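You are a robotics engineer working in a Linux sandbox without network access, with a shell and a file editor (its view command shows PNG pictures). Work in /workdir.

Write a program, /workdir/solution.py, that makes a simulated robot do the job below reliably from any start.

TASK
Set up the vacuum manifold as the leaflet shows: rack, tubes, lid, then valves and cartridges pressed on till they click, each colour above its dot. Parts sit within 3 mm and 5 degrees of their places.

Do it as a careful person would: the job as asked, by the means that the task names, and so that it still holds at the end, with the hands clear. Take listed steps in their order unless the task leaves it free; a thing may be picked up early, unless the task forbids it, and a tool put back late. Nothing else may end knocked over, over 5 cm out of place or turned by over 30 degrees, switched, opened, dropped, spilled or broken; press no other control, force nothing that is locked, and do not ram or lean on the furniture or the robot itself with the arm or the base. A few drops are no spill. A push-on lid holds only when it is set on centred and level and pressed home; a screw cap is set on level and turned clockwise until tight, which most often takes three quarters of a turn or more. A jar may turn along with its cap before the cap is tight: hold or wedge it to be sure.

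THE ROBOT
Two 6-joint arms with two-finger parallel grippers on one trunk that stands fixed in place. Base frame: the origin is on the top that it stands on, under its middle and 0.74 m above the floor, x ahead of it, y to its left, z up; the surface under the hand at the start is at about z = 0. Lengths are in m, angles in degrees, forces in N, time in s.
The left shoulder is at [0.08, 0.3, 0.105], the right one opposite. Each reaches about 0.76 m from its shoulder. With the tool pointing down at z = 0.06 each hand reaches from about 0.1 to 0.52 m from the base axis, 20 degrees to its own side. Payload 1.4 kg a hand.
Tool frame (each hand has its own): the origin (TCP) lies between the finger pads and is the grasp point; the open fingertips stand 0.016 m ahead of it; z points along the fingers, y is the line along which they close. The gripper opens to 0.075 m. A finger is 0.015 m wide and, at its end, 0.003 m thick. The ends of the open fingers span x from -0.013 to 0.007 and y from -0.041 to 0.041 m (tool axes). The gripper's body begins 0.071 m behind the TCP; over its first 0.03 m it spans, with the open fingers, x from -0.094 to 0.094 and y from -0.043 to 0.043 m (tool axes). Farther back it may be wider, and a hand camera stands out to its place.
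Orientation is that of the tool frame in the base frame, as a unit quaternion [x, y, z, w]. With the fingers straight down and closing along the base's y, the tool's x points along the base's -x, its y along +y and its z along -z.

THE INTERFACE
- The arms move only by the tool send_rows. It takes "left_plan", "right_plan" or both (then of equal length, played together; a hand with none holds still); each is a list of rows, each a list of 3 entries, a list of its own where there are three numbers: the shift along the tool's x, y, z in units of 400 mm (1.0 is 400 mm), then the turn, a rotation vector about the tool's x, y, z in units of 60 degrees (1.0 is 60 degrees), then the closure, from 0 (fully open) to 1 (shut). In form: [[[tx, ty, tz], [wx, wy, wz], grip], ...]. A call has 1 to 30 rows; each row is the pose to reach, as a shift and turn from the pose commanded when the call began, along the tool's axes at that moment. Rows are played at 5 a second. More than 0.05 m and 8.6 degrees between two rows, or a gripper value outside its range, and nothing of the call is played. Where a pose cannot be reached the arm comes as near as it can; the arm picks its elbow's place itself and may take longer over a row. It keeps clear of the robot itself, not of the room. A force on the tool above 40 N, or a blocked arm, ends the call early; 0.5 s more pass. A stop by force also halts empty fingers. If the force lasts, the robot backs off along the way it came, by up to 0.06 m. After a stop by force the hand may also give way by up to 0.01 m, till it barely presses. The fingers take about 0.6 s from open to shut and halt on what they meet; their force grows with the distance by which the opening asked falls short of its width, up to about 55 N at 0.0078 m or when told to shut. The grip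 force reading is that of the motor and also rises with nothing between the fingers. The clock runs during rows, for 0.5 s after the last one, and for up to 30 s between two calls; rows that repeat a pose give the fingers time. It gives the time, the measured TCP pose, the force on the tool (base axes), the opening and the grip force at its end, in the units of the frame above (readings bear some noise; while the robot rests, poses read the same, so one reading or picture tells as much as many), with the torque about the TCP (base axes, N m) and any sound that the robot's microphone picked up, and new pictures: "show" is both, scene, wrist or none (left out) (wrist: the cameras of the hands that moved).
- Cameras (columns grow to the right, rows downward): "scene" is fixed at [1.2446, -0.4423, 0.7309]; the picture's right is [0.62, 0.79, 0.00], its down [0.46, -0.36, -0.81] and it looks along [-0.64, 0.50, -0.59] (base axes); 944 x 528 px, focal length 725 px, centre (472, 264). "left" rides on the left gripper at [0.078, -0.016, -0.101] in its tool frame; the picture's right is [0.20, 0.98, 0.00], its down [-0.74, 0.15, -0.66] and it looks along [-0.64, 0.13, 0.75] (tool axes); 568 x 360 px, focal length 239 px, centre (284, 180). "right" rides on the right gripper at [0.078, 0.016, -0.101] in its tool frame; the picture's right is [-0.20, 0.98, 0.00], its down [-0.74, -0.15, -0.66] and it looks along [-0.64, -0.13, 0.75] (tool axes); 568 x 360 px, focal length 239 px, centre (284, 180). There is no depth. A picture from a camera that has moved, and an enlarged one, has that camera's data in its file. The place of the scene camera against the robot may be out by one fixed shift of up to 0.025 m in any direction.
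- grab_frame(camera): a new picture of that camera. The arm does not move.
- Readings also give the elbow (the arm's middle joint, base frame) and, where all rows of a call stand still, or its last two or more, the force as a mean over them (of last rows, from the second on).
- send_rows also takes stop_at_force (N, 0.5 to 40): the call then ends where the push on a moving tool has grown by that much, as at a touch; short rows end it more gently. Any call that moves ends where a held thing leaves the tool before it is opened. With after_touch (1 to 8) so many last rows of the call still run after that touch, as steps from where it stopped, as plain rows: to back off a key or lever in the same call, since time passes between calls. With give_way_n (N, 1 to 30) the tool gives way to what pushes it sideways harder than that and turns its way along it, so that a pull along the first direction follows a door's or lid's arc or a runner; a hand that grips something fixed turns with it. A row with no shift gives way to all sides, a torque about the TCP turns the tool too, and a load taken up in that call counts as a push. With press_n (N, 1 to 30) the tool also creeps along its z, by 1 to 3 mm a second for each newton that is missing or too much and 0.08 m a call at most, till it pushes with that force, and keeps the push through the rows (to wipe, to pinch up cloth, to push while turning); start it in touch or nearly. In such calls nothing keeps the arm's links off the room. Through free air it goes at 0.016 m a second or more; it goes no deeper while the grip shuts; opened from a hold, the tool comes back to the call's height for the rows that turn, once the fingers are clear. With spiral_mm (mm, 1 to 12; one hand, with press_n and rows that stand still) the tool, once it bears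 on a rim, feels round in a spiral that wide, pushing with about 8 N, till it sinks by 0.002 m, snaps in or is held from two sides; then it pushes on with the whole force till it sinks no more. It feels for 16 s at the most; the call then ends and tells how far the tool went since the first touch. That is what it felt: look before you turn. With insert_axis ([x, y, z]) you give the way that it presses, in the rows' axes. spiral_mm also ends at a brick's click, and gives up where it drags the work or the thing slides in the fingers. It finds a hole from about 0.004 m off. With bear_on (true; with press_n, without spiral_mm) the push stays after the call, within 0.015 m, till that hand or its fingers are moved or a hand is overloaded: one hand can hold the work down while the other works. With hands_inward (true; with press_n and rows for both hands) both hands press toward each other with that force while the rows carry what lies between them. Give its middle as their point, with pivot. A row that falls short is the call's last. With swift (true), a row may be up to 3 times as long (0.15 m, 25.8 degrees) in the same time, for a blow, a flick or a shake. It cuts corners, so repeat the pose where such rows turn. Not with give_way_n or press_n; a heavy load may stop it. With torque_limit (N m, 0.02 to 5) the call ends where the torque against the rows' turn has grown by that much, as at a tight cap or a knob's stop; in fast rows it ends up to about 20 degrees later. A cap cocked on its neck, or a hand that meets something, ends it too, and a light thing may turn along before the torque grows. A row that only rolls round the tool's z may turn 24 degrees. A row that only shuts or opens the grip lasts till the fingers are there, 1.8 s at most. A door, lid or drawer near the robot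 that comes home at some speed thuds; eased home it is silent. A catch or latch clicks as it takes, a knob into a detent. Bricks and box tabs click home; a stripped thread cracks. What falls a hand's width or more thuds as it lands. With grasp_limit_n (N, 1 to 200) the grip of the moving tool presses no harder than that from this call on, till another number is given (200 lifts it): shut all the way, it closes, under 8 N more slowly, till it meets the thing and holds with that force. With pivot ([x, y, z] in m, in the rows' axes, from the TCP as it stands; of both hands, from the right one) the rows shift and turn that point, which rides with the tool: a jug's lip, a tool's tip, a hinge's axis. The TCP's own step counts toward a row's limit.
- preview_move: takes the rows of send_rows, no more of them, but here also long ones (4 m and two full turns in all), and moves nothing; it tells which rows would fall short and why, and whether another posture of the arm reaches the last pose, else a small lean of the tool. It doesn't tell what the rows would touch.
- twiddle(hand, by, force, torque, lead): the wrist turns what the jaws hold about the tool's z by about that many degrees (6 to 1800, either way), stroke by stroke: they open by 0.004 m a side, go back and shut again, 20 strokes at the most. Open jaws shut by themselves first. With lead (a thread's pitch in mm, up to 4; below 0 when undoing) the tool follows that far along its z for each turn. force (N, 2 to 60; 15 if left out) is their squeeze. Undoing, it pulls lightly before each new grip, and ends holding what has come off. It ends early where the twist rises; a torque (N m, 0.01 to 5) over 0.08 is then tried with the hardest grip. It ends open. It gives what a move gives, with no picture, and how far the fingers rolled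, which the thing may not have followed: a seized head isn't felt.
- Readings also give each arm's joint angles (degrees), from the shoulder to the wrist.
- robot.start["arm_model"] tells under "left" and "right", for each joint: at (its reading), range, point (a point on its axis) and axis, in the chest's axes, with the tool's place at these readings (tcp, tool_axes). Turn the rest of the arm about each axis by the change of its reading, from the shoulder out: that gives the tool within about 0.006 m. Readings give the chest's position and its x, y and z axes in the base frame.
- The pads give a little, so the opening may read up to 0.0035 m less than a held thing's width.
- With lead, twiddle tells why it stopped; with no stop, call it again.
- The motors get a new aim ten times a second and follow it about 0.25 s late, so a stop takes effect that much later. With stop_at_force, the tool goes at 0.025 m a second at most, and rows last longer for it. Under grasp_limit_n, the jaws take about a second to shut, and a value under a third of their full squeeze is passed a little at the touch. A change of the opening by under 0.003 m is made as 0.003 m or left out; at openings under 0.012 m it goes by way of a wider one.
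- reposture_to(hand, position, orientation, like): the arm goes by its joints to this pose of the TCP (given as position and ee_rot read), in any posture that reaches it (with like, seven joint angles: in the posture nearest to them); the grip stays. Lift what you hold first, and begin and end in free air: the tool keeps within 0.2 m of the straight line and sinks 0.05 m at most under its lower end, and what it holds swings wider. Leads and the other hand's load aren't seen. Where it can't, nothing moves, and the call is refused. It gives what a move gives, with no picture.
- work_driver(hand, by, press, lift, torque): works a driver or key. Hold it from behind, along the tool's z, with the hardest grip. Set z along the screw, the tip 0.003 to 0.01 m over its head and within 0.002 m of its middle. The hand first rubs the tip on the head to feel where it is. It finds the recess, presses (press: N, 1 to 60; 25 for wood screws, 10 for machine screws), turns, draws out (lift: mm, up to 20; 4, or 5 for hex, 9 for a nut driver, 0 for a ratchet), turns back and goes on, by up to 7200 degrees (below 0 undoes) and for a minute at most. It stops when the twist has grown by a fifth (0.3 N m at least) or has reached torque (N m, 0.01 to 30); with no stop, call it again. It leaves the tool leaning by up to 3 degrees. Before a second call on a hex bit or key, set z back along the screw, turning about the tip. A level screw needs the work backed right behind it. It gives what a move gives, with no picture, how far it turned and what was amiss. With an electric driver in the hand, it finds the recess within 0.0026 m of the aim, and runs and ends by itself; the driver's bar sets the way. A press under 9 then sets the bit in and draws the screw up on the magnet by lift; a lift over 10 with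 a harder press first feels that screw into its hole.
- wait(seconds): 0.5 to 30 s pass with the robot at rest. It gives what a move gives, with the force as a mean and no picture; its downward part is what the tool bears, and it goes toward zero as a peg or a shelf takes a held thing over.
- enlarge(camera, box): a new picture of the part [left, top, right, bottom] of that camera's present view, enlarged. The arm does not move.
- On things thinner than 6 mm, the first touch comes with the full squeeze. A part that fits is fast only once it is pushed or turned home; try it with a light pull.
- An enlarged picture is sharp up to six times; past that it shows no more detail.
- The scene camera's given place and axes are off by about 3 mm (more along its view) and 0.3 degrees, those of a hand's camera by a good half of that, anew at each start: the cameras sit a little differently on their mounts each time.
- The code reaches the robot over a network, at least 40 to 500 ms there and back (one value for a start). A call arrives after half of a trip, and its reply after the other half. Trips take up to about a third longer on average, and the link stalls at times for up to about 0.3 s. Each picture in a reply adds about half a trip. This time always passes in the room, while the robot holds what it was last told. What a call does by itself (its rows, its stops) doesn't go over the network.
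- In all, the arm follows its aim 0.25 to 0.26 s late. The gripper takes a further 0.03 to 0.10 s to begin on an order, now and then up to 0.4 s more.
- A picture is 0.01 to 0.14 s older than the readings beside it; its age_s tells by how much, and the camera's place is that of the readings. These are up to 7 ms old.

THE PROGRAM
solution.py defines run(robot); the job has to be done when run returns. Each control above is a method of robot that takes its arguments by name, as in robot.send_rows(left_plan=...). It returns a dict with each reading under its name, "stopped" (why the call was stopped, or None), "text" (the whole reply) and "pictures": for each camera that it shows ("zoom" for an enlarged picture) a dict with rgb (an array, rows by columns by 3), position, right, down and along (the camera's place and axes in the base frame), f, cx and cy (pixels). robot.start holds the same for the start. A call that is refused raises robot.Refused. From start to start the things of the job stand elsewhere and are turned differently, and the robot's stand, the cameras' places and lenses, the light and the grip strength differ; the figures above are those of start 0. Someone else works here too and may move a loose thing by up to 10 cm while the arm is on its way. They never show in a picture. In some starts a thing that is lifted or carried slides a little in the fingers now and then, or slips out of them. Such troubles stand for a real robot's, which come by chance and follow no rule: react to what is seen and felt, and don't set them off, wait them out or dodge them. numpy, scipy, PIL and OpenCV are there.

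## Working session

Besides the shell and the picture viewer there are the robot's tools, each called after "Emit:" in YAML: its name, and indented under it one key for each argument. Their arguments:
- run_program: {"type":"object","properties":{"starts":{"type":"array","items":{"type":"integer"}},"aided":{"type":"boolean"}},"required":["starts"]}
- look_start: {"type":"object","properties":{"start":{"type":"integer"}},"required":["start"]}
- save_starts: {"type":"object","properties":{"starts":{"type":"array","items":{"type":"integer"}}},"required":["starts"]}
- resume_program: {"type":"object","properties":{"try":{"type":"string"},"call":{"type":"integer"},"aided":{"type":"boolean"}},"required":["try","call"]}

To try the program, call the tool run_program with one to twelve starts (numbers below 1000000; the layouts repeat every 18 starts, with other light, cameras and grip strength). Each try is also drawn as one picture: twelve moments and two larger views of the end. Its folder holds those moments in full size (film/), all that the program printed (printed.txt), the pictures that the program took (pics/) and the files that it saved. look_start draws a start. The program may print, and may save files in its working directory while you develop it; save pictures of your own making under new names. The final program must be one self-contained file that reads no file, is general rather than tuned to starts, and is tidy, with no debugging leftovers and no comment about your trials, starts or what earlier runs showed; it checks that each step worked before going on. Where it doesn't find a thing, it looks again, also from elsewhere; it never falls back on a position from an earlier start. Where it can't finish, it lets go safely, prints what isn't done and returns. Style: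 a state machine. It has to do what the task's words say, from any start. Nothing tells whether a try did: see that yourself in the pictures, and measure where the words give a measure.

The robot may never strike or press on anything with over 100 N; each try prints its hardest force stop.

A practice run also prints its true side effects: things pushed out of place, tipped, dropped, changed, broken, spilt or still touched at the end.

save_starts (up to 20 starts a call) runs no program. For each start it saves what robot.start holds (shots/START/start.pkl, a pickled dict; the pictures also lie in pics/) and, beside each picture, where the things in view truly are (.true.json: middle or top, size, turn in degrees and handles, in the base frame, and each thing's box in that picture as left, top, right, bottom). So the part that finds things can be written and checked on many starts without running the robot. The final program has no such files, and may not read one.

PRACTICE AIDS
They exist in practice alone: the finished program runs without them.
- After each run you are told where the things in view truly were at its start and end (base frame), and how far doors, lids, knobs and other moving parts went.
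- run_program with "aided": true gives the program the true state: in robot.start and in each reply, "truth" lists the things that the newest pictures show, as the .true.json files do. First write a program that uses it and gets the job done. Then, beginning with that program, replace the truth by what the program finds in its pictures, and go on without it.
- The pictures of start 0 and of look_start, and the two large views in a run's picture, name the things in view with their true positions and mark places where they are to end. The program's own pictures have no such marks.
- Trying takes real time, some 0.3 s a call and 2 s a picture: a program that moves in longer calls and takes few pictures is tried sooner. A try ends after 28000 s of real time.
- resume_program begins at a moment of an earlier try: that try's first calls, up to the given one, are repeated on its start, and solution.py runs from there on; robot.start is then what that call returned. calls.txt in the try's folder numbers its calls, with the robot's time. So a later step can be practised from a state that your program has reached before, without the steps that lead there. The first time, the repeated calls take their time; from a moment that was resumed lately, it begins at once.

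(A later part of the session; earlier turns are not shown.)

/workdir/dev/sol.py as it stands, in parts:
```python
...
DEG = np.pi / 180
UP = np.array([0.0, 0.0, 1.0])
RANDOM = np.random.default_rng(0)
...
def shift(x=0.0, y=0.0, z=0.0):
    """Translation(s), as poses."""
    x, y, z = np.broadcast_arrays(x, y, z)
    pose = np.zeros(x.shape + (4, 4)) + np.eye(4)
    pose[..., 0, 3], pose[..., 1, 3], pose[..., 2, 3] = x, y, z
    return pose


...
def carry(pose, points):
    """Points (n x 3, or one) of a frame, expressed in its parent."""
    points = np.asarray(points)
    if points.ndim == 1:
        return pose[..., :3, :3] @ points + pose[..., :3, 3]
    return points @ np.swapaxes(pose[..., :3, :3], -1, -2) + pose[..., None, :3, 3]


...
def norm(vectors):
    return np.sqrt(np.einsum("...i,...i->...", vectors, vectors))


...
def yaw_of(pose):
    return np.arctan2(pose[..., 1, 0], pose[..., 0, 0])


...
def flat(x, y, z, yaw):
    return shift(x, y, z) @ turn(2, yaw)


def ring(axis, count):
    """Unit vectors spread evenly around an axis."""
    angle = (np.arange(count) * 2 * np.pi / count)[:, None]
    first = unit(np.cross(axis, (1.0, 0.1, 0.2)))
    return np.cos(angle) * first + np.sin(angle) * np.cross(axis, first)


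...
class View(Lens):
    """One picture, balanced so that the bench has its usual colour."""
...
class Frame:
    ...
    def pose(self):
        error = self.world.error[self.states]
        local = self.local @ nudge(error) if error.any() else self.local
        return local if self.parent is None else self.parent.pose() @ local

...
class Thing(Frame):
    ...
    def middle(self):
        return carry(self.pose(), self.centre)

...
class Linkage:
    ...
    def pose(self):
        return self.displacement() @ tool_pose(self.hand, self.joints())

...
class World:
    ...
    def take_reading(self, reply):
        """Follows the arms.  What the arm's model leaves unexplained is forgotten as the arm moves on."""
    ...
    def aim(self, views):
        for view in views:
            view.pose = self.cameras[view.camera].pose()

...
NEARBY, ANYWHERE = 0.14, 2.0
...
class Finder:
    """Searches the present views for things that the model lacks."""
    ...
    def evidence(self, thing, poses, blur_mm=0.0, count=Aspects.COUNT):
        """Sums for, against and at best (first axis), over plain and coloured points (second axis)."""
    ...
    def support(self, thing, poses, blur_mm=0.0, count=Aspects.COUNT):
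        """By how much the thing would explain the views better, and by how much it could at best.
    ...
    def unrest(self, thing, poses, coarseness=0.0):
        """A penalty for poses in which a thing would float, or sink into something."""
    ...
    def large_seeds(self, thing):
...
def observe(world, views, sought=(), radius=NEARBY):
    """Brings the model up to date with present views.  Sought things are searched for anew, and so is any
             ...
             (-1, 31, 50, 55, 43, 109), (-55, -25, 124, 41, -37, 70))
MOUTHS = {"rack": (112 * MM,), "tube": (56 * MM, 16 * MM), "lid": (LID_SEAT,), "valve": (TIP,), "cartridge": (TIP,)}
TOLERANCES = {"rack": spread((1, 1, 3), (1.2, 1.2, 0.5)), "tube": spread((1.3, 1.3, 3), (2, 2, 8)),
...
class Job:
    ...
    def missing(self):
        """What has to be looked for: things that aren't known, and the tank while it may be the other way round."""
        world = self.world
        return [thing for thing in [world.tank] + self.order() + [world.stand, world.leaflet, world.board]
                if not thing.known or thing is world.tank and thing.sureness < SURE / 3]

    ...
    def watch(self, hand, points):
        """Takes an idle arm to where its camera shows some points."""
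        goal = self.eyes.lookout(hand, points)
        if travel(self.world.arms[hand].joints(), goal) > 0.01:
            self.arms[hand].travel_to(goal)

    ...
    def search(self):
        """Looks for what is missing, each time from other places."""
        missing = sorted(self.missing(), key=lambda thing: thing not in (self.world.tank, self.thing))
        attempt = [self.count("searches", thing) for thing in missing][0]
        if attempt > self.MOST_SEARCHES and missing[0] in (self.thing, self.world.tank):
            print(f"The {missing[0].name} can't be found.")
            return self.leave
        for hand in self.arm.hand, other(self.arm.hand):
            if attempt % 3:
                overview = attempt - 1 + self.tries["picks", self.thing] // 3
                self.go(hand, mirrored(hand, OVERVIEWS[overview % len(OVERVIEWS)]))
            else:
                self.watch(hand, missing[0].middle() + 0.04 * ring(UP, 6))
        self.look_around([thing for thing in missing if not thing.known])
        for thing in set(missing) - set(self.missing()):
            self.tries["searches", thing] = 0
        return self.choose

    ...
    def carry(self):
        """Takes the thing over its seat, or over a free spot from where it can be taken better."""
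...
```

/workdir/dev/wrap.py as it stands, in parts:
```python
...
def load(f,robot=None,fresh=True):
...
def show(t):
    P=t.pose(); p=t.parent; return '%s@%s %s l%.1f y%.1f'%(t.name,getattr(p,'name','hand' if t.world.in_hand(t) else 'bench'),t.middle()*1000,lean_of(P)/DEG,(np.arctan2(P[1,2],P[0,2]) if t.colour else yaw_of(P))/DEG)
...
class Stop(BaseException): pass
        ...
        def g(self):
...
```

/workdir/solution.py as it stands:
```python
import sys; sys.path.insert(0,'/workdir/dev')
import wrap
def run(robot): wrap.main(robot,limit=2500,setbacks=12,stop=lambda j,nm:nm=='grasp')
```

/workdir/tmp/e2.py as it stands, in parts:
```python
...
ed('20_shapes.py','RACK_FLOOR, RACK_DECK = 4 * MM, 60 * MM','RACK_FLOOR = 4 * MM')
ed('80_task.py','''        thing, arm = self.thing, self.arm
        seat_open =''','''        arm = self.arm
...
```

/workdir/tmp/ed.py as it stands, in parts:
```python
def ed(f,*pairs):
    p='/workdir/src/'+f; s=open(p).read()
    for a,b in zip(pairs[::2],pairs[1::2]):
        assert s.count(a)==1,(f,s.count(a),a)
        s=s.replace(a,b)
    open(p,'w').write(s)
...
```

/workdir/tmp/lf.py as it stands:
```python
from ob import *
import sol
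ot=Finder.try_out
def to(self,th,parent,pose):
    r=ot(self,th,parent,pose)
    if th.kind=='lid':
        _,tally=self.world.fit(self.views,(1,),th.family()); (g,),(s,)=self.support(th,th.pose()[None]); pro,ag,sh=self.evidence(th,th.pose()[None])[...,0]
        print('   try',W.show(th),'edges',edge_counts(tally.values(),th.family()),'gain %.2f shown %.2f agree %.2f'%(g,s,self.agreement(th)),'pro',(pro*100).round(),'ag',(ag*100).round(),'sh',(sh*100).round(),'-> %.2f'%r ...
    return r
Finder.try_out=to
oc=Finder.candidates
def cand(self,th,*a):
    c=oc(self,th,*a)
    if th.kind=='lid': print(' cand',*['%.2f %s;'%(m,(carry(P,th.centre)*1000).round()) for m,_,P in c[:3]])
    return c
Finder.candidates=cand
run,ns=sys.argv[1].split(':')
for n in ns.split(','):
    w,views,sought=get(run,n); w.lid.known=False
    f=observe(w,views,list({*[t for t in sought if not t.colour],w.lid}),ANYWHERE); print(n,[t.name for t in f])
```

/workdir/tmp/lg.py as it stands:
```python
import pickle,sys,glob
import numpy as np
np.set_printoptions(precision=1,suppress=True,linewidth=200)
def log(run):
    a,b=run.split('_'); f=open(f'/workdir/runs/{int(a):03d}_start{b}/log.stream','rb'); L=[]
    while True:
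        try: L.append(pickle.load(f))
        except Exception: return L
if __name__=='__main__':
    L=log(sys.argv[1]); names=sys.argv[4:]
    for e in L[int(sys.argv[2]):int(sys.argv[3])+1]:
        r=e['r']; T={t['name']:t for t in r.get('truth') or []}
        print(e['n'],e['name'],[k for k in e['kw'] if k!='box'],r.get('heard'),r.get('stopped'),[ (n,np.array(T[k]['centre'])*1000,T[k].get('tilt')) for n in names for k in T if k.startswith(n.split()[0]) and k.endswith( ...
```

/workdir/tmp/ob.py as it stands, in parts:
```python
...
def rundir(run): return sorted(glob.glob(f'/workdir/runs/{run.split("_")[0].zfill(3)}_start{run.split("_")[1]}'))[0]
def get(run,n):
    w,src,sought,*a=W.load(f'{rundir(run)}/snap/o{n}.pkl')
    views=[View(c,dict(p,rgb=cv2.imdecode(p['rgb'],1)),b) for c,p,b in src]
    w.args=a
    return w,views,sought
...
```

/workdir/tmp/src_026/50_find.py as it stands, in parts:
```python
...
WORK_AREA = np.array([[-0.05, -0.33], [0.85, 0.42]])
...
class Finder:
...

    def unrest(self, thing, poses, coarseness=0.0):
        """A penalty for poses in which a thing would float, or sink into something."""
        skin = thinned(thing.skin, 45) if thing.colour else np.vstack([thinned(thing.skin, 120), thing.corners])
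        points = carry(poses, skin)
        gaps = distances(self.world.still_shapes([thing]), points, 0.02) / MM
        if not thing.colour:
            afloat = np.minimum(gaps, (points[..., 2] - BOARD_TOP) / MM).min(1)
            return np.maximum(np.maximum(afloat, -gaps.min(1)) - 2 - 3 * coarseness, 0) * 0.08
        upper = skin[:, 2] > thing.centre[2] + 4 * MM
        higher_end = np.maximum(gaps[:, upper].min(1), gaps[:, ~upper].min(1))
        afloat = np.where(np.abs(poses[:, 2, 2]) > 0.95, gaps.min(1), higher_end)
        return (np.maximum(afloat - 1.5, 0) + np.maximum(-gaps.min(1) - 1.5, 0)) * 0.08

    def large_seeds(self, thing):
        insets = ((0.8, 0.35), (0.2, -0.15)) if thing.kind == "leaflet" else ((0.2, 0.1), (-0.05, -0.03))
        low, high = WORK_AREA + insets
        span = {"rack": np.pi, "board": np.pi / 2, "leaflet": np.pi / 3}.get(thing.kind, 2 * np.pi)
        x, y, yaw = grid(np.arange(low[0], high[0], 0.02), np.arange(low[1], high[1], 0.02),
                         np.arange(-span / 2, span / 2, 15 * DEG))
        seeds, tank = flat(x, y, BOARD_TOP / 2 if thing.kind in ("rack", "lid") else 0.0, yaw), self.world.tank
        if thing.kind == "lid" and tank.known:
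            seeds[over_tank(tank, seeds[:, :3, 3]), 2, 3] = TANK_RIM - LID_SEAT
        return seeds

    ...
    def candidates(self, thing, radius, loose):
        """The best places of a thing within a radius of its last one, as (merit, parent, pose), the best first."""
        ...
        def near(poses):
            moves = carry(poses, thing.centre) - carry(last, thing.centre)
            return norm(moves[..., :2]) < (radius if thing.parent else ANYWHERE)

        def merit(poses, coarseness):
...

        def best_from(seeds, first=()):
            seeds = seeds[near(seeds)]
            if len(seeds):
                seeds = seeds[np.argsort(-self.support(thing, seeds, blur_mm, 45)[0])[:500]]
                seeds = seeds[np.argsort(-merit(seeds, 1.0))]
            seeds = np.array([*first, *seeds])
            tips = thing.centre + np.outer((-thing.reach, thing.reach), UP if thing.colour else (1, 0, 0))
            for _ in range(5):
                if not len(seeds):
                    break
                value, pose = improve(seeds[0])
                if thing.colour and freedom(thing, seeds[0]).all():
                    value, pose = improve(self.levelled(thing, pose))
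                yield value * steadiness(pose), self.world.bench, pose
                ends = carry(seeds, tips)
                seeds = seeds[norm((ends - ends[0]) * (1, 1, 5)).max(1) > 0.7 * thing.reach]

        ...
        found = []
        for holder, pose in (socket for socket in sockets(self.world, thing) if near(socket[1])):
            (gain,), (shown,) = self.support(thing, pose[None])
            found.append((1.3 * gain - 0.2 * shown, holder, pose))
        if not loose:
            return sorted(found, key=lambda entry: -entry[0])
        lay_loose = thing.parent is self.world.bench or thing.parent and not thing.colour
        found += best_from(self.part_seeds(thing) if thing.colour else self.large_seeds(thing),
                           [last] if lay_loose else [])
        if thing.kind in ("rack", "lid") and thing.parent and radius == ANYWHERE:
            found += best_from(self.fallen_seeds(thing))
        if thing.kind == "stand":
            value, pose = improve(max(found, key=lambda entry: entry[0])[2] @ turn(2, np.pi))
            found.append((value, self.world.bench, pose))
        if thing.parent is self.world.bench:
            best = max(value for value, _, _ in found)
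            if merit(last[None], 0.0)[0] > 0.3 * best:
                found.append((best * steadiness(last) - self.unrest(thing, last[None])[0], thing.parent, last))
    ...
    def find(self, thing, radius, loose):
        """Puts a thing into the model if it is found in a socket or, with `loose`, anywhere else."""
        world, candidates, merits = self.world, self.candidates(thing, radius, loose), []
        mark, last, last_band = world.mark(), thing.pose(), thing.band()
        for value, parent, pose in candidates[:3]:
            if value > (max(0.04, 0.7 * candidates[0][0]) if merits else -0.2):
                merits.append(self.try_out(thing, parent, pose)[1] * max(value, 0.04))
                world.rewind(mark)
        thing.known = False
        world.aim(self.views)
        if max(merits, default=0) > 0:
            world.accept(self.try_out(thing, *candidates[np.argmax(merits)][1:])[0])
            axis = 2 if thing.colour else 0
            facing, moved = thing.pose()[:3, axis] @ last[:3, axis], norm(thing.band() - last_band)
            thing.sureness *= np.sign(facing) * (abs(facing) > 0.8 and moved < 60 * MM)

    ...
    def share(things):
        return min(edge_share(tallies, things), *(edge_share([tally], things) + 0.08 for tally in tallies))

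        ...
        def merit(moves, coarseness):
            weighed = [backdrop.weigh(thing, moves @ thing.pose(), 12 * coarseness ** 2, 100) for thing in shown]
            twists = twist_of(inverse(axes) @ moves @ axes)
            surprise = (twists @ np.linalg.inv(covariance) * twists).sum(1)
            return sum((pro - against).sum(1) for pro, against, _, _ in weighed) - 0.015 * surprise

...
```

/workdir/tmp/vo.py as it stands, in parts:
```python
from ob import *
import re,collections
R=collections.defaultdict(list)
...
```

```bash
cd /workdir/tmp; cat > lf3.py <<'E'
from ob import *
import sol,json
from lg import log
L=log('28_1039')
if '-v' in sys.argv: exec(open('lf.py').read().split("run,ns=")[0])
def pic(i):
    f=glob.glob('/workdir/runs/027_start1039/pics/%03d_*.png'%i)[0]; return dict(json.load(open(f[:-3]+'json')),rgb=cv2.imread(f)[...,::-1].copy())
for seed in [int(a) for a in sys.argv[1:] if a[0]!='-']:
    sol.RANDOM=np.random.default_rng(seed); w=get('28_1039',5)[0]; k=5; out=[]
    for n,first in ((5,7),(9,8),(15,15),(23,25),(29,32),(35,40)):
        for e in L[k:n+1]:
            if 'left_gripper_width' in e['r']: w.take_reading(e['r'])
        k=n+1; src=W.load(f'{rundir("28_1039")}/snap/o{n}.pkl',fresh=False)[1]
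        views=[View(c,pic(first+i),b) for i,(c,p,b) in enumerate(src)]
        f=observe(w,views,[w.stand] if n==5 else [t for t in w.large if not t.known],ANYWHERE); out.append([t.name for t in f])
    print(seed,out,[W.show(t) for t in (w.lid,w.leaflet,w.board) if t.known],flush=True)
E
python3 lf3.py 0 1 2 3 > a.txt & python3 lf3.py 4 5 6 7; wait; cat a.txt
```

```text
4 [['stand'], ['tank', 'lid', 'rack', 'leaflet'], [], ['board'], [], []] ['lid@bench [384.9 341.6  31.6] l2.3 y175.5', 'leaflet@bench [892.1 280.  130. ] l0.0 y7.2', 'board@bench [537.  261.9   4. ] l0.0 y3.4']
5 [['stand'], ['tank', 'lid', 'rack', 'leaflet', 'board'], [], [], [], []] ['lid@bench [384.8 341.6  31.5] l2.3 y175.6', 'leaflet@bench [878.6 283.3 130. ] l0.0 y2.5', 'board@bench [536.9 261.9   4. ] l0.0 y3.4']
6 [['stand'], ['tank', 'lid', 'rack', 'leaflet'], ['board'], [], [], []] ['lid@bench [384.7 341.6  31.5] l2.3 y175.6', 'leaflet@bench [903.5 279.5 130. ] l0.0 y6.9', 'board@bench [536.9 261.9   4.1] l0.0 y3.4']
7 [['stand'], ['tank', 'lid', 'rack', 'leaflet'], [], ['board'], [], []] ['lid@bench [384.9 341.7  31.6] l2.3 y175.6', 'leaflet@bench [913.4 277.3 130. ] l0.0 y4.3', 'board@bench [536.9 261.9   4.1] l0.0 y3.4']
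0 [['stand'], ['tank', 'lid', 'rack', 'leaflet'], ['board'], [], [], []] ['lid@bench [384.7 341.6  31.5] l2.3 y175.6', 'leaflet@bench [911.3 278.6 130. ] l0.0 y5.0', 'board@bench [536.8 261.9   4.1] l0.0 y3.4']
1 [['stand'], ['tank', 'lid', 'rack', 'leaflet'], ['board'], [], [], []] ['lid@bench [384.8 341.6  31.5] l2.3 y175.6', 'leaflet@bench [913.1 273.2 130. ] l0.0 y3.9', 'board@bench [536.9 261.9   4.1] l0.0 y3.4']
2 [['stand'], ['tank', 'lid', 'rack', 'leaflet'], ['board'], [], [], []] ['lid@bench [384.9 341.6  31.6] l2.3 y175.6', 'leaflet@bench [893.8 279.4 130. ] l0.0 y8.1', 'board@bench [537.  261.9   4.1] l0.0 y3.4']
3 [['stand'], ['tank', 'lid', 'rack', 'leaflet'], ['board'], [], [], []] ['lid@bench [384.7 341.6  31.5] l2.3 y175.6', 'leaflet@bench [911.6 278.  130. ] l0.0 y4.8', 'board@bench [536.8 261.9   4.1] l0.0 y3.4']
```

```bash
cd /workdir/runs/027_start1039/pics; ls *scene.png | tr '\n' ' '; echo; for f in $(ls *scene.png | cut -c1-3); do g=$(printf %03d $((10#$f+1)))_left.json; [ -f $g ] && echo $g $(python3 -c "
import json;j=json.load(open('$g'));print(j['position'],j['along'])"); done; ls | grep png | sed -n '88,104p' | tr '\n' ' '; sed -n '205,226p' ../calls.txt | tr '\n' ';'
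```

```text
000_scene.png 007_scene.png 008_scene.png 015_scene.png 025_scene.png 032_scene.png 040_scene.png 051_scene.png 059_scene.png 142_scene.png 251_scene.png 257_scene.png 263_scene.png 271_scene.png 279_scene.png 285_scene.png 
009_left.json [0.2816, 0.1684, 0.3617] [0.0783, -0.0527, -0.9955]
016_left.json [0.3346, 0.2491, 0.415] [0.4406, -0.0493, -0.8963]
026_left.json [0.2852, 0.3816, 0.5641] [0.4913, -0.8483, -0.1975]
033_left.json [0.6018, 0.3306, 0.293] [-0.0053, -0.9923, -0.1234]
041_left.json [0.2506, 0.2472, 0.2834] [0.4943, -0.707, -0.5059]
052_left.json [0.2832, 0.1691, 0.3646] [0.037, -0.0683, -0.997]
060_left.json [0.3286, 0.2489, 0.4207] [0.4544, -0.0482, -0.8895]
143_left.json [0.106, 0.1748, 0.2475] [0.1311, -0.5894, -0.7972]
252_left.json [0.5996, 0.3313, 0.3033] [0.0028, -0.9921, -0.1252]
258_left.json [0.2504, 0.2473, 0.2828] [0.499, -0.7046, -0.5045]
264_left.json [0.0598, 0.2104, 0.2479] [0.1253, -0.7275, -0.6746]
272_left.json [0.3261, 0.2446, 0.4212] [0.4618, -0.0417, -0.886]
280_left.json [0.2887, 0.3822, 0.5604] [0.4886, -0.8464, -0.2122]
286_left.json [0.2879, 0.3821, 0.5612] [0.4889, -0.8464, -0.2111]
231_right.png 232_zoom.png 233_zoom.png 236_right.png 237_zoom.png 238_zoom.png 244_right.png 245_zoom.png 246_zoom.png 251_scene.png 252_left.png 253_right.png 254_zoom.png 257_scene.png 258_left.png 259_right.png 260_zoom.png 205 435.1 s enlarge;206 435.2 s enlarge;207 437.6 s send_rows;208 439.8 s send_rows;209 440.6 s send_rows;210 441.8 s send_rows;211 444.1 s send_rows;212 444.2 s grab_frame;213 444.3 s enlarge;214 444.4 s enlarge;215 452.4 s send_rows;216 457.8 s send_rows;217 463.0 s send_rows;218 463.1 s grab_frame;219 463.1 s grab_frame;220 463.2 s grab_frame;221 463.3 s enlarge;222 471.9 s send_rows;223 478.2 s send_rows;224 478.2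 s grab_frame;225 478.3 s grab_frame;226 478.4 s grab_frame;
```

```bash
cd /workdir; grep -n "^class Aspects" -A52 src/30_vision.py | cut -d- -f2-
```

```text
233:class Aspects:
    """For each direction of view, points that a group of shapes shows, with their classes, and points
    just outside of it, with the negative of the class that has to end before them."""

    DIRECTIONS, COUNT, SIZE = sphere_points(300), 480, 80

    def __init__(self, shapes, centre, reach):
        self.shapes, self.centre, self.reach = shapes, centre, reach
        self.points = np.zeros((len(self.DIRECTIONS), self.COUNT, 3), np.float32)
        self.classes = np.zeros(self.points.shape[:2], np.int8)

    def take(self, eyes, count):
        nearest = ((eyes - self.centre) @ self.DIRECTIONS.T).argmax(1)
        for index in np.unique(nearest):
            if not self.classes[index, 0]:
                self.draw(index)
        return self.points[nearest, :count], self.classes[nearest, :count]

    def draw(self, index):
        direction, border, aloft = self.DIRECTIONS[index], 3.5 * MM + 0.06 * self.reach, shift(z=5.0)
        steps = np.linspace(-1, 1, self.SIZE) * (self.reach + border)
        shapes = [(owner, aloft @ pose, solids) for owner, pose, solids in self.shapes]
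        hits = Hits(shapes, carry(aloft, self.centre + 2 * direction),
                    unit(np.stack(grid(steps, steps), -1) @ ring(direction, 4)[:2] - 2 * direction))
        gap, nearest = ndimage.distance_transform_edt((hits.shape < 0).reshape(self.SIZE, -1), steps[1] - steps[0],
                                                      return_indices=True)
        gap, nearest = gap.ravel(), (nearest[0] * self.SIZE + nearest[1]).ravel()
        classes = hits.classes()[nearest] * np.select([gap == 0, np.abs(gap / border - 0.75) < 0.3], [1, -1])
        shown = np.flatnonzero(classes)
        if not len(shown):
            self.points[index], self.classes[index] = self.centre, PAINT["white"]
            return
        inner = np.maximum(classes[shown], 0)
        weight = np.bincount(inner)[inner] ** -0.4
        weight[inner == 0] *= 0.5 * weight[inner > 0].sum() / weight[inner == 0].sum()
        marks = shown[np.searchsorted(np.cumsum(weight) / weight.sum(), np.arange(self.COUNT) * 0.618034 % 1)]
        hits.depth = hits.depth[nearest]
        self.points[index], self.classes[index] = hits.points()[marks] - aloft[:3, 3], classes[marks]


class Backdrop(Hits):
    """The model drawn coarsely into a view, to weigh what a thing would add to it."""

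    def __init__(self, view, shapes):
        self.view, self.step = view, int(view.size[0] // 140)
        columns, rows = (np.arange(0, size, self.step) + (self.step - 1) / 2 for size in view.size)
        self.rows = len(rows)
        super().__init__(shapes, view.pose[:3, 3], view.rays(np.stack(grid(columns, rows), -1)))

    def cell(self, column, row):
        return column // self.step * self.rows + row // self.step

    def weigh(self, thing, poses, blur_mm=0.0, count=Aspects.COUNT):
```

```bash
cd /workdir/tmp; sed -i 's/w.lid.known=False$/w.lid.known=False\n    if "-n" in sys.argv: w.lid.parent=None; w.lid.local=np.eye(4)/' lf.py; python3 lf.py 28_1039:15,23,29,35,44 -n | cut -c1-170
```

```text
 cand 0.00 [794. 317.  33.]; 0.00 [799. 320.  40.]; 0.00 [802. 320.  34.];
   try lid@bench [794.3 316.9  32.9] l5.4 y88.9 edges [0. 0.] gain 0.00 shown 0.00 agree 1.00 pro [0. 0.] ag [0. 0.] sh [0. 0.] -> 0.00
15 []
 cand 0.00 [795. 322.  33.]; 0.00 [785. 344.  31.]; 0.00 [771. 310.  30.];
   try lid@bench [794.6 321.6  33.4] l0.6 y149.8 edges [0. 0.] gain 0.00 shown 0.00 agree 1.00 pro [0. 0.] ag [0. 0.] sh [0. 0.] -> 0.00
23 []
 cand 0.00 [793. 316.  32.]; 0.00 [792. 314.  34.]; -0.00 [816. 281.  35.];
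   try lid@bench [793.3 315.6  32.2] l4.8 y87.4 edges [0. 0.] gain -0.00 shown 0.00 agree 1.00 pro [0. 0.] ag [0. 0.] sh [0. 0.] -> -0.00
29 []
 cand -0.00 [818. 324.  39.]; -0.00 [804. 311.  37.]; -0.00 [820. 328.  33.];
   try lid@bench [818.2 324.3  38.8] l3.6 y18.7 edges [0. 0.] gain -0.00 shown 0.03 agree 0.84 pro [1. 0.] ag [1. 0.] sh [3. 0.] -> -0.00
35 []
 cand 0.00 [790. 324.  41.]; 0.00 [786. 311.  33.]; 0.00 [796. 338.  36.];
   try lid@bench [790.3 324.3  41.4] l8.3 y154.0 edges [0. 0.] gain 0.00 shown 0.00 agree 1.00 pro [0. 0.] ag [0. 0.] sh [0. 0.] -> 0.00
44 []
```

```bash
cd /workdir/tmp; cat > lf4.py <<'E'
from ob import *
for n in (15,23,44):
    w,views,sought=get('28_1039',n); observe(w,views); th=w.lid; P=th.pose(); th.known=False; w.aim(views); F=Finder(w,views)
    S=F.large_seeds(th); g,b=F.support(th,S,10,45); o=np.argsort(-g)
    d=norm((S[:,:3,3]-P[:3,3])[:,:2])+.1*norm(S[:,:3,0]-P[:3,0])
    print(n,len(S),'top',[(round(g[k],2),(S[k,:2,3]*1000).round().tolist(),round(yaw_of(S[k])/DEG)) for k in o[:4]],'g500 %.2f'%g[o[500]],'positive',(g>0.005).sum())
    for k in np.argsort(d)[:4]:
        g2,b2=F.support(th,S[k][None],6,120); e=F.evidence(th,S[k][None],6,120)[...,0]
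        print('   near d %.0f rank %d g %.2f | g2 %.2f b2 %.2f unrest %.2f'%(d[k]*1e3,np.flatnonzero(o==k)[0],g[k],g2[0],b2[0],F.unrest(th,S[k][None],1.)[0]),(e*100).round().tolist())
E
python3 lf4.py
```

```text
15 24552 top [(np.float64(0.26), [510.0, 310.0], -30), (np.float64(0.24), [490.0, 310.0], -30), (np.float64(0.12), [490.0, 290.0], -45), (np.float64(0.08), [390.0, 350.0], 165)] g500 -0.21 positive 15
   near d 18 rank 208 g -0.07 | g2 -0.12 b2 2.24 unrest 0.00 [[87.0, 6.0], [53.0, 10.0], [171.0, 52.0]]
   near d 24 rank 4 g 0.08 | g2 0.15 b2 2.31 unrest 0.00 [[84.0, 6.0], [43.0, 4.0], [175.0, 56.0]]
   near d 24 rank 308 g -0.12 | g2 -0.06 b2 2.09 unrest 0.00 [[83.0, 7.0], [53.0, 10.0], [159.0, 50.0]]
   near d 28 rank 408 g -0.16 | g2 -0.06 b2 2.16 unrest 0.00 [[80.0, 4.0], [51.0, 7.0], [166.0, 50.0]]
23 24552 top [(np.float64(0.01), [390.0, 330.0], 165), (np.float64(0.01), [730.0, 330.0], 60), (np.float64(0.0), [710.0, 370.0], 0), (np.float64(0.0), [750.0, 270.0], -165)] g500 -0.15 positive 2
   near d 18 rank 626 g -0.25 | g2 -0.24 b2 1.92 unrest 0.00 [[70.0, 4.0], [49.0, 11.0], [148.0, 45.0]]
   near d 23 rank 267 g -0.02 | g2 0.01 b2 2.00 unrest 0.00 [[69.0, 4.0], [48.0, 5.0], [151.0, 49.0]]
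   near d 24 rank 599 g -0.23 | g2 -0.20 b2 1.86 unrest 0.00 [[71.0, 5.0], [40.0, 11.0], [142.0, 44.0]]
   near d 27 rank 577 g -0.21 | g2 -0.15 b2 1.91 unrest 0.00 [[68.0, 3.0], [43.0, 8.0], [148.0, 44.0]]
44 24552 top [(np.float64(0.21), [390.0, 330.0], 165), (np.float64(0.09), [390.0, 330.0], -165), (np.float64(0.08), [390.0, 330.0], -180), (np.float64(0.06), [430.0, 330.0], 0)] g500 -0.29 positive 16
   near d 18 rank 214 g -0.06 | g2 0.14 b2 2.60 unrest 0.00 [[106.0, 9.0], [54.0, 8.0], [196.0, 64.0]]
   near d 22 rank 2 g 0.08 | g2 0.21 b2 2.81 unrest 0.00 [[101.0, 8.0], [64.0, 4.0], [210.0, 71.0]]
   near d 25 rank 524 g -0.30 | g2 -0.13 b2 2.59 unrest 0.00 [[103.0, 8.0], [53.0, 13.0], [196.0, 62.0]]
   near d 28 rank 641 g -0.40 | g2 -0.18 b2 2.79 unrest 0.00 [[98.0, 6.0], [58.0, 12.0], [209.0, 70.0]]
```

```bash
cd /workdir/tmp; diff -rq ../src src_026; cat > lb2.py <<'E'
"""forget one large thing in recorded survey looks and search it anew"""
from ob import *
import re,collections
part=int(sys.argv[1]); res=collections.defaultdict(collections.Counter); bad=[]
ds=[d for d in sorted(glob.glob('/workdir/runs/02[1258]_start*')) if os.path.exists(d+'/snap/o35.pkl')][part::2]
for d in ds:
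    m=re.search(r'(\d+)_start(\d+)',d); run='%d_%s'%(int(m[1]),m[2])
    for n in (29,35):
        if not os.path.exists(d+f'/snap/o{n}.pkl'): continue
        for kind,keep in (('lid',0),('lid',1),('rack',0),('tank',0),('board',0)):
            w,views,_=get(run,n); th=getattr(w,kind)
            if not th.known: continue
            c=th.middle(); th.known=False
            if keep: th.local=shift(-.06,-.06)@th.local
            else: th.parent=None; th.local=np.eye(4)
            observe(w,views,[th],ANYWHERE)
            r='miss' if not th.known else 'ok' if norm(th.middle()-c)<.012 else 'WRONG'
            res[kind,keep][r]+=1
            if r!='ok': bad.append(f'{run}:{n}:{kind}{keep}:{r}')
print({k:dict(v) for k,v in res.items()}); print(*bad)
E
sed -i 's/^import re,collections/import re,collections,os/' lb2.py
(time python3 lb2.py 0 > b0.txt 2>&1) 2>&1 | grep real & python3 lb2.py 1 > b1.txt 2>&1; wait; cat b0.txt b1.txt
```

```text
Still running in the background as job /tmp/bash_jobs.1000/af1b37276169 (pid 23450).
```

```bash
cd /workdir/tmp; cat /tmp/bash_jobs.1000/af1b37276169/stdout; cp solution_026.py ../solution.py; diff -rq ../src src_026 && echo same
```

```text
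real	9m56.731s
{('lid', 0): {'WRONG': 2, 'ok': 6, 'miss': 22}, ('lid', 1): {'miss': 23, 'WRONG': 1, 'ok': 6}, ('rack', 0): {'ok': 30}, ('tank', 0): {'ok': 30}, ('board', 0): {'ok': 24, 'miss': 4}}
21_64:29:lid0:WRONG 21_64:29:lid1:miss 21_64:35:lid0:WRONG 21_64:35:lid1:WRONG 21_69:29:lid0:miss 21_69:29:lid1:miss 21_69:35:lid0:miss 21_69:35:lid1:miss 21_71:29:lid0:miss 21_71:29:lid1:miss 21_71:35:lid0:miss 21_71:35:lid1:miss 21_71:35:board0:miss 21_73:29:lid0:miss 21_73:29:lid1:miss 21_73:35:lid0:miss 21_73:35:lid1:miss 22_75:35:lid1:miss 22_77:29:lid0:miss 22_77:29:lid1:miss 22_77:35:lid0:miss 22_79:29:lid0:miss 22_79:29:lid1:miss 22_79:35:lid0:miss 22_79:35:lid1:miss 22_81:29:lid0:miss 22_81:29:lid1:miss 22_81:35:lid0:miss 22_81:35:lid1:miss 22_83:29:lid0:miss 22_83:29:lid1:miss 22_83:35:lid0:miss 22_83:35:lid1:miss 25_85:35:lid0:miss 25_85:35:lid1:miss 25_87:29:lid0:miss 25_87:29:lid1:miss 25_87:35:lid0:miss 25_87:35:lid1:miss 25_89:35:lid0:miss 25_89:35:lid1:miss 25_91:29:lid0:miss 25_91:29:lid1:miss 25_91:29:board0:miss 25_91:35:lid0:miss 25_91:35:lid1:miss 28_1039:29:lid0:miss 28_1039:29:lid1:miss 28_1039:29:board0:miss 28_1039:35:lid0:miss 28_1039:35:lid1:miss 28_1039:35:board0:miss
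{('lid', 0): {'miss': 22, 'ok': 6}, ('lid', 1): {'miss': 20, 'ok': 8}, ('rack', 0): {'ok': 28}, ('tank', 0): {'ok': 27, 'miss': 1}, ('board', 0): {'ok': 25, 'miss': 3}}
21_65:29:lid0:miss 21_65:29:lid1:miss 21_65:35:lid0:miss 21_65:35:lid1:miss 21_65:35:board0:miss 21_67:29:lid0:miss 21_67:35:lid0:miss 21_67:35:lid1:miss 21_70:29:lid0:miss 21_70:29:lid1:miss 21_70:29:board0:miss 21_70:35:lid0:miss 21_70:35:lid1:miss 21_72:29:lid0:miss 21_72:29:lid1:miss 21_72:35:lid0:miss 21_72:35:lid1:miss 21_74:29:lid0:miss 21_74:29:lid1:miss 21_74:35:lid0:miss 21_74:35:lid1:miss 22_76:35:tank0:miss 22_80:29:lid0:miss 22_80:35:lid0:miss 22_80:35:lid1:miss 22_82:29:lid0:miss 22_82:29:lid1:miss 22_82:35:lid0:miss 22_82:35:lid1:miss 25_84:29:lid0:miss 25_84:29:lid1:miss 25_84:35:lid0:miss 25_84:35:lid1:miss 25_88:29:lid0:miss 25_88:29:lid1:miss 25_88:29:board0:miss 25_88:35:lid0:miss 25_88:35:lid1:miss 25_90:29:lid0:miss 25_90:29:lid1:miss 25_90:35:lid0:miss 25_90:35:lid1:miss 25_92:29:lid0:miss 25_92:29:lid1:miss 25_92:35:lid0:miss 25_92:35:lid1:miss
same
```

```bash
cd /workdir/tmp; cat > e3.py <<'E'
from ed import *
ed('50_find.py','''        def best_from(seeds, first=()):
            seeds = seeds[near(seeds)]
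            if len(seeds):
                seeds = seeds[np.argsort(-self.support(thing, seeds, blur_mm, 45)[0])[:500]]
                seeds = seeds[np.argsort(-merit(seeds, 1.0))]
''','''        def best_from(seeds, first=(), by_share=False):
            seeds = seeds[near(seeds)]
            if len(seeds) and by_share:
                seeds = seeds[np.argsort(-self.share(thing, seeds, blur_mm, 45))[:1000]]
                seeds = seeds[np.argsort(-self.share(thing, seeds, 0.6 * blur_mm, 240))]
            elif len(seeds):
                seeds = seeds[np.argsort(-self.support(thing, seeds, blur_mm, 45)[0])[:500]]
                seeds = seeds[np.argsort(-merit(seeds, 1.0))]
''','''                           [last] if lay_loose else [])
''','''                           [last] if lay_loose else [], by_share=thing.kind == "lid")
''','''    def unrest(self, thing, poses, coarseness=0.0):
''','''    def share(self, thing, poses, blur_mm, count):
        """The support as a share of the best, so that a rough match beats a place that is out of sight."""
        gains, bests = self.support(thing, poses, blur_mm, count)
        return (gains - 0.2) / (bests + 0.1)

    def unrest(self, thing, poses, coarseness=0.0):
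''','''    def large_seeds(self, thing):
''','''    def large_seeds(self, thing):
        """Upright poses on a lattice, which is set a little differently each time."""
''','''        low, high = WORK_AREA + insets
''','''        low, high = WORK_AREA + insets + RANDOM.uniform(-0.01, 0.01, 2)
''','''np.arange(-span / 2, span / 2, 15 * DEG))
''','''np.arange(-span / 2, span / 2, 15 * DEG) + RANDOM.uniform(0, 15 * DEG))
''','''        for value, parent, pose in candidates[:3]:
            if value > (max(0.04, 0.7 * candidates[0][0]) if merits else -0.2):
''','''        for rank, (value, parent, pose) in enumerate(candidates):
            first_fit = not rank or thing.kind == "lid" and not any(merits)
            if value > -0.2 if first_fit else rank < 3 and value > max(0.04, 0.7 * candidates[0][0]):
''')
E
python3 e3.py; cd ..; python3 build.py; cd tmp; sed -i "s/for kind,keep in (('lid',0),('lid',1),('rack',0),('tank',0),('board',0)):/for kind,keep in [(a[:-1],int(a[-1])) for a in sys.argv[2:]]:/" lb2.py
timeout 560 python3 lb2.py 0 lid0 > b0.txt 2>&1 & timeout 560 python3 lb2.py 1 lid0 > b1.txt 2>&1; wait; cat b0.txt b1.txt
```

```text
{('lid', 0): {'ok': 24, 'miss': 6}}
21_69:29:lid0:miss 21_69:35:lid0:miss 21_71:35:lid0:miss 25_87:29:lid0:miss 25_87:35:lid0:miss 28_1039:35:lid0:miss
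{('lid', 0): {'miss': 3, 'ok': 25}}
21_65:29:lid0:miss 21_65:35:lid0:miss 21_72:35:lid0:miss
```

```bash
cd /workdir/tmp; for r in 21_69 25_87 21_65; do grep -o "lid@bench[^;]*" $(python3 -c "from ob import *;print(rundir('$r'))")/trace.txt | head -1 | cut -c1-60; python3 lf.py $r:29,35 -n | cut -c1-150 | uniq | awk '/cand/{k=0} {k++} k<=3 || /^[0-9]/'; done; for i in 1; do python3 lf.py 28_1039:35,35,35 -n | cut -c1-150 | uniq | awk '/cand/{k=0} {k++} k<=2 || /^[0-9]/'; done
```

```text
lid@bench [542.4 343.8  35.3] l0.6 y-157.7 left slant 20 at 
 cand -0.10 [492. 262.  28.]; -0.24 [533. 276.  27.]; -0.36 [553. 249.  25.];
   try lid@bench [492.8 263.3  27.8] l2.0 y108.0 edges [ 52. 351.] gain 0.12 shown 1.79 agree 0.37 pro [50.  7.] ag [44.  1.] sh [130.  50.] -> 0.00
29 []
 cand -0.21 [526. 283.  29.]; -0.25 [512. 262.  34.]; -0.35 [582. 224.  30.];
35 []
lid@bench [543.9 340.9  35.5] l0.6 y-158.2
 cand -0.09 [543. 306.  39.]; -0.13 [540. 346.  39.]; -0.49 [536. 304.  25.];
   try lid@bench [540.1 305.6  38.3] l13.1 y171.2 edges [ 64. 261.] gain 0.06 shown 1.90 agree 0.58 pro [96.  7.] ag [56.  7.] sh [139.  50.] -> 0.00
   try lid@bench [541.5 341.3  35.5] l1.9 y-158.3 edges [172. 225.] gain 0.12 shown 1.63 agree 0.70 pro [95. 14.] ag [28. 14.] sh [119.  44.] -> 0.62
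29 ['lid']
 cand -0.22 [543. 297.  34.]; -0.63 [550. 304.  29.]; -0.72 [538. 335.  27.];
35 []
 cand -0.08 [797. 251.  32.]; -0.25 [774. 235.  32.]; -0.39 [805. 244.  38.];
   try lid@bench [796.8 251.6  32.2] l4.4 y-3.0 edges [ 41. 442.] gain 0.25 shown 2.91 agree 0.46 pro [123.   4.] ag [44.  0.] sh [223.  68.] -> 0.00
29 ['rack']
 cand -0.07 [777. 241.  33.]; -0.11 [777. 251.  32.]; -0.13 [775. 298.  36.];
   try lid@bench [776.6 242.2  32.4] l6.9 y-17.9 edges [ 80. 472.] gain 0.18 shown 2.78 agree 0.47 pro [119.   3.] ag [51.  1.] sh [208.  70.] -> 0.00
   try lid@bench [776.5 250.9  32.6] l4.4 y163.4 edges [ 63. 498.] gain 0.17 shown 2.69 agree 0.47 pro [115.   2.] ag [55.  0.] sh [208.  60.] -> 0.00
35 []
 cand 0.16 [380. 348.  29.]; 0.12 [386. 334.  32.]; -0.40 [403. 339.  26.];
   try lid@bench [384.3 341.6  31.6] l2.4 y175.6 edges [288. 358.] gain 0.59 shown 2.42 agree 0.63 pro [124.  23.] ag [41. 12.] sh [185.  57.] -> 0.97
35 ['lid']
 cand 0.19 [379. 343.  29.]; -0.01 [383. 331.  35.]; -0.03 [387. 315.  29.];
   try lid@bench [384.5 341.5  31.8] l2.3 y175.6 edges [289. 353.] gain 0.63 shown 2.42 agree 0.63 pro [124.  24.] ag [41. 12.] sh [186.  57.] -> 0.99
35 ['lid']
 cand 0.22 [381. 339.  31.]; -0.01 [386. 318.  30.]; -0.41 [358. 326.  25.];
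   try lid@bench [384.9 341.1  32.1] l2.3 y175.6 edges [286. 352.] gain 0.63 shown 2.43 agree 0.63 pro [124.  24.] ag [41. 12.] sh [186.  57.] -> 1.00
35 ['lid']
```

```bash
cd /workdir/tmp; cat > e4.py <<'E'
from ed import *
ed('80_task.py','''                self.watch(hand, missing[0].middle() + 0.04 * ring(UP, 6))
''','''                spot = missing[0].middle() if missing[0].parent else SEARCH_SPOTS[attempt // 3 % len(SEARCH_SPOTS)]
                self.watch(hand, spot + 0.04 * ring(UP, 6))
''','''MOUTHS = {''','''SEARCH_SPOTS = np.array([(0.5, 0.0, 0.02), (0.1, 0.0, 0.02), (0.5, 0.3, 0.02)])
MOUTHS = {''')
ed('50_find.py','''            first_fit = not rank or thing.kind == "lid" and not any(merits)
            if value > -0.2 if first_fit else rank < 3 and value > max(0.04, 0.7 * candidates[0][0]):
''','''            best_left = not rank or thing.kind == "lid" and not any(merits)
            if best_left and value > -0.2 or rank < 3 and value > max(0.04, 0.7 * candidates[0][0]):
''')
E
python3 e4.py; cd ..; python3 build.py; cd tmp
cat > sv.py <<'E'
"""replay whole surveys from the first look on"""
from ob import *
import sol,re,os
from lg import log
ds=[d for d in sorted(glob.glob('/workdir/runs/02[1258]_start*')) if os.path.exists(d+'/snap/o35.pkl')][int(sys.argv[1])::2]
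for d in ds:
    m=re.search(r'(\d+)_start(\d+)',d); run='%d_%s'%(int(m[1]),m[2]); L=log(run)
    ns=sorted(n for n in (int(re.search(r'o(\d+)\.pkl',f)[1]) for f in glob.glob(d+'/snap/o*.pkl')))
    ref=get(run,[n for n in ns if n>44][0])[0]; ns=[n for n in ns if n<=35]; w=get(run,ns[0])[0]; k=ns[0]; when={}
    for i,n in enumerate(ns):
        for e in L[k:n+1]:
            if 'left_gripper_width' in e['r']: w.take_reading(e['r'])
        k=n+1
        for t in observe(w,get(run,n)[1],[w.stand] if not i else [t for t in w.large if not t.known],ANYWHERE): when.setdefault(t.kind,[]).append(i)
    print(run,*['%s%s:%s'%(t.kind,when.get(t.kind),'%.0f'%(norm(t.middle()-getattr(ref,t.kind).middle())*1e3) if t.known else 'MISSING') for t in w.large
      if not t.known or when[t.kind]!=[t.kind!='stand'] or norm(t.middle()-getattr(ref,t.kind).middle())>(.04 if t.kind=='leaflet' else .004) or t.kind in('lid','tank') and t.pose()[:3,0]@getattr(ref,t.kind).pose()[:3,0]<.9],flush=True)
E
timeout 570 python3 sv.py 0 > b0.txt 2>&1 & timeout 570 python3 sv.py 1 > b1.txt 2>&1; wait; cat b0.txt b1.txt
```

```text
21_64 rack[1, 5]:0
21_66
21_69 board[2]:601
21_71 lid[2]:0 rack[2]:1 leaflet[1]:128 board[2]:0
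21_73
22_75 tank[2]:0
22_77 lid[2]:0
22_79 stand[1]:0 leaflet[1]:146
22_81 stand[0, 1]:2
22_83
25_85
25_87 lid[2]:0 board[2]:0
25_89
25_91 lid[2]:1 board[2]:0
28_1039 lid[2]:1 rack[2]:0 board[2]:0
21_65 leafletNone:MISSING board[2]:0
21_67 board[2]:0
21_70
21_72 leaflet[1]:55
21_74 leaflet[1, 4]:45
22_76 leaflet[1]:71
22_78
22_80 rack[1, 4]:0
22_82 lid[2]:0
25_84 board[2]:0
25_86 board[2]:0
25_88
25_90
25_92
```

```bash
cd /workdir/tmp; timeout 570 python3 lb2.py 0 lid1 > b0.txt 2>&1 & timeout 570 python3 lb2.py 1 lid1 > b1.txt 2>&1; wait; cat b0.txt b1.txt
```

```text
{('lid', 1): {'ok': 22, 'miss': 8}}
21_69:29:lid1:miss 21_69:35:lid1:miss 21_71:35:lid1:miss 22_77:29:lid1:miss 22_83:29:lid1:miss 22_83:35:lid1:miss 25_87:29:lid1:miss 25_87:35:lid1:miss
{('lid', 1): {'miss': 4, 'ok': 23, 'WRONG': 1}}
21_65:29:lid1:miss 21_65:35:lid1:miss 21_72:35:lid1:miss 22_82:29:lid1:WRONG 25_84:35:lid1:miss
```

```bash
cd /workdir/tmp; grep -o "^\[[0-9]* \|leaflet@bench[^;]*\|LOST leaflet" ../runs/021_start65/trace.txt | grep -B1 leaflet | head; grep -n "def obstacles" -A10 ../src/40_world.py | cut -d- -f2-; cat > lf5.py <<'E'
from ob import *
import sol
exec(open('lf.py').read().split("run,ns=")[0]) if '-v' in sys.argv else 0
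for run,n in (('22_82',29),('22_83',29),('25_84',35)):
  for seed in range(5):
    sol.RANDOM=np.random.default_rng(seed); w,views,_=get(run,n); th=w.lid; s=W.show(th); th.known=False; th.local=shift(-.06,-.06)@th.local
    observe(w,views,[th],ANYWHERE); print(run,s if not seed else '','->',W.show(th) if th.known else None)
E
python3 lf5.py
```

```text
[99 
leaflet@bench [907.1 275.6 130. ] l0.0 y-4.1
208:    def obstacles(self, without=None):
        """The still shapes but for a thing and what sits on it; what is lost from sight counts where it last was."""
        others = [thing for thing in self.everything if thing.parent and without not in thing.lineage()]
        return [(thing, thing.pose(), thing.solids) for thing in others] + [(None, np.eye(4), FIXTURE_SHAPE)]

    def shapes(self, camera=None):
        """All that is in the model, but for the body of a hand's own camera."""
        arms = [self.arm_shapes(hand)[:-1 if hand == camera else None] for hand in SIDES]
        return self.still_shapes() + arms[0] + arms[1]

    def relative_jacobian(self, frame, reference, axes):
22_82 lid@bench [206.3 290.7  27.4] l0.6 y74.4 -> lid@bench [210.1 287.9  30.8] l0.3 y74.8
22_82  -> lid@bench [210.6 287.5  31.2] l0.4 y74.9
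22_82  -> lid@bench [207.8 289.5  29. ] l0.1 y74.6
22_82  -> lid@bench [217.  283.2  35.8] l1.0 y75.5
22_82  -> lid@bench [208.7 288.9  29.6] l0.2 y74.6
22_83 lid@bench [482.3 355.9  30.9] l6.3 y175.3 -> lid@bench [482.8 353.7  32.3] l6.4 y175.2
22_83  -> lid@bench [482.5 354.1  32. ] l6.4 y175.2
22_83  -> lid@bench [482.6 353.8  32.3] l6.4 y175.2
22_83  -> lid@bench [482.5 354.1  32.1] l6.4 y175.2
22_83  -> lid@bench [482.3 354.1  32.1] l6.4 y175.2
25_84 lid@bench [544.2 295.2  35.1] l0.7 y0.1 -> lid@bench [543.7 295.1  35.2] l0.8 y0.2
25_84  -> lid@bench [543.9 294.9  35.4] l0.8 y0.2
25_84  -> lid@bench [544.2 294.6  35.6] l0.8 y0.1
25_84  -> lid@bench [544.2 294.6  35.6] l0.8 y0.1
25_84  -> None
```

```bash
cd /workdir/tmp; cat > lf6.py <<'E'
from ob import *
import sol
for run,n in (('21_65',15),('21_65',23),('21_65',35),('21_65',44)):
    w,views,_=get(run,n); observe(w,views); th=w.leaflet; w.aim(views); F=Finder(w,views); c=F.candidates(th,ANYWHERE,True)
    P=flat(.907,.276,0,-4.1*DEG)@shift(*-th.centre*(1,1,0)); 
    print(run,n,th.known,'true',np.round(F.support(th,P[None]),2).ravel().tolist(),[('%.2f'%m,(carry(Q,th.centre)*1e3).round().tolist(),np.round(F.support(th,Q[None]),2).ravel().tolist()) for m,_,Q in c[:2]])
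E
python3 lf6.py; python3 ob.py -p 21_65:35 >/dev/null; python3 -c "
import cv2;im=cv2.imread('m.png');cv2.imwrite('m.png',cv2.resize(im[:,:1200],None,fx=.75,fy=.75))"
```

```text
21_65 15 False true [0.54, 2.22] [('0.20', [903.0, 277.0, 130.0], [0.55, 2.22]), ('-0.02', [864.0, 283.0, 130.0], [0.33, 2.08])]
21_65 23 False true [0.57, 2.18] [('0.19', [912.0, 278.0, 130.0], [0.54, 2.22]), ('0.03', [1002.0, 275.0, 130.0], [0.29, 1.96])]
21_65 35 False true [0.6, 2.09] [('0.21', [907.0, 274.0, 130.0], [0.55, 2.11]), ('0.14', [901.0, 295.0, 130.0], [0.43, 2.15])]
21_65 44 False true [0.36, 1.29] [('0.10', [860.0, 284.0, 130.0], [0.25, 1.34]), ('0.04', [1005.0, 284.0, 130.0], [0.07, 0.96])]
```

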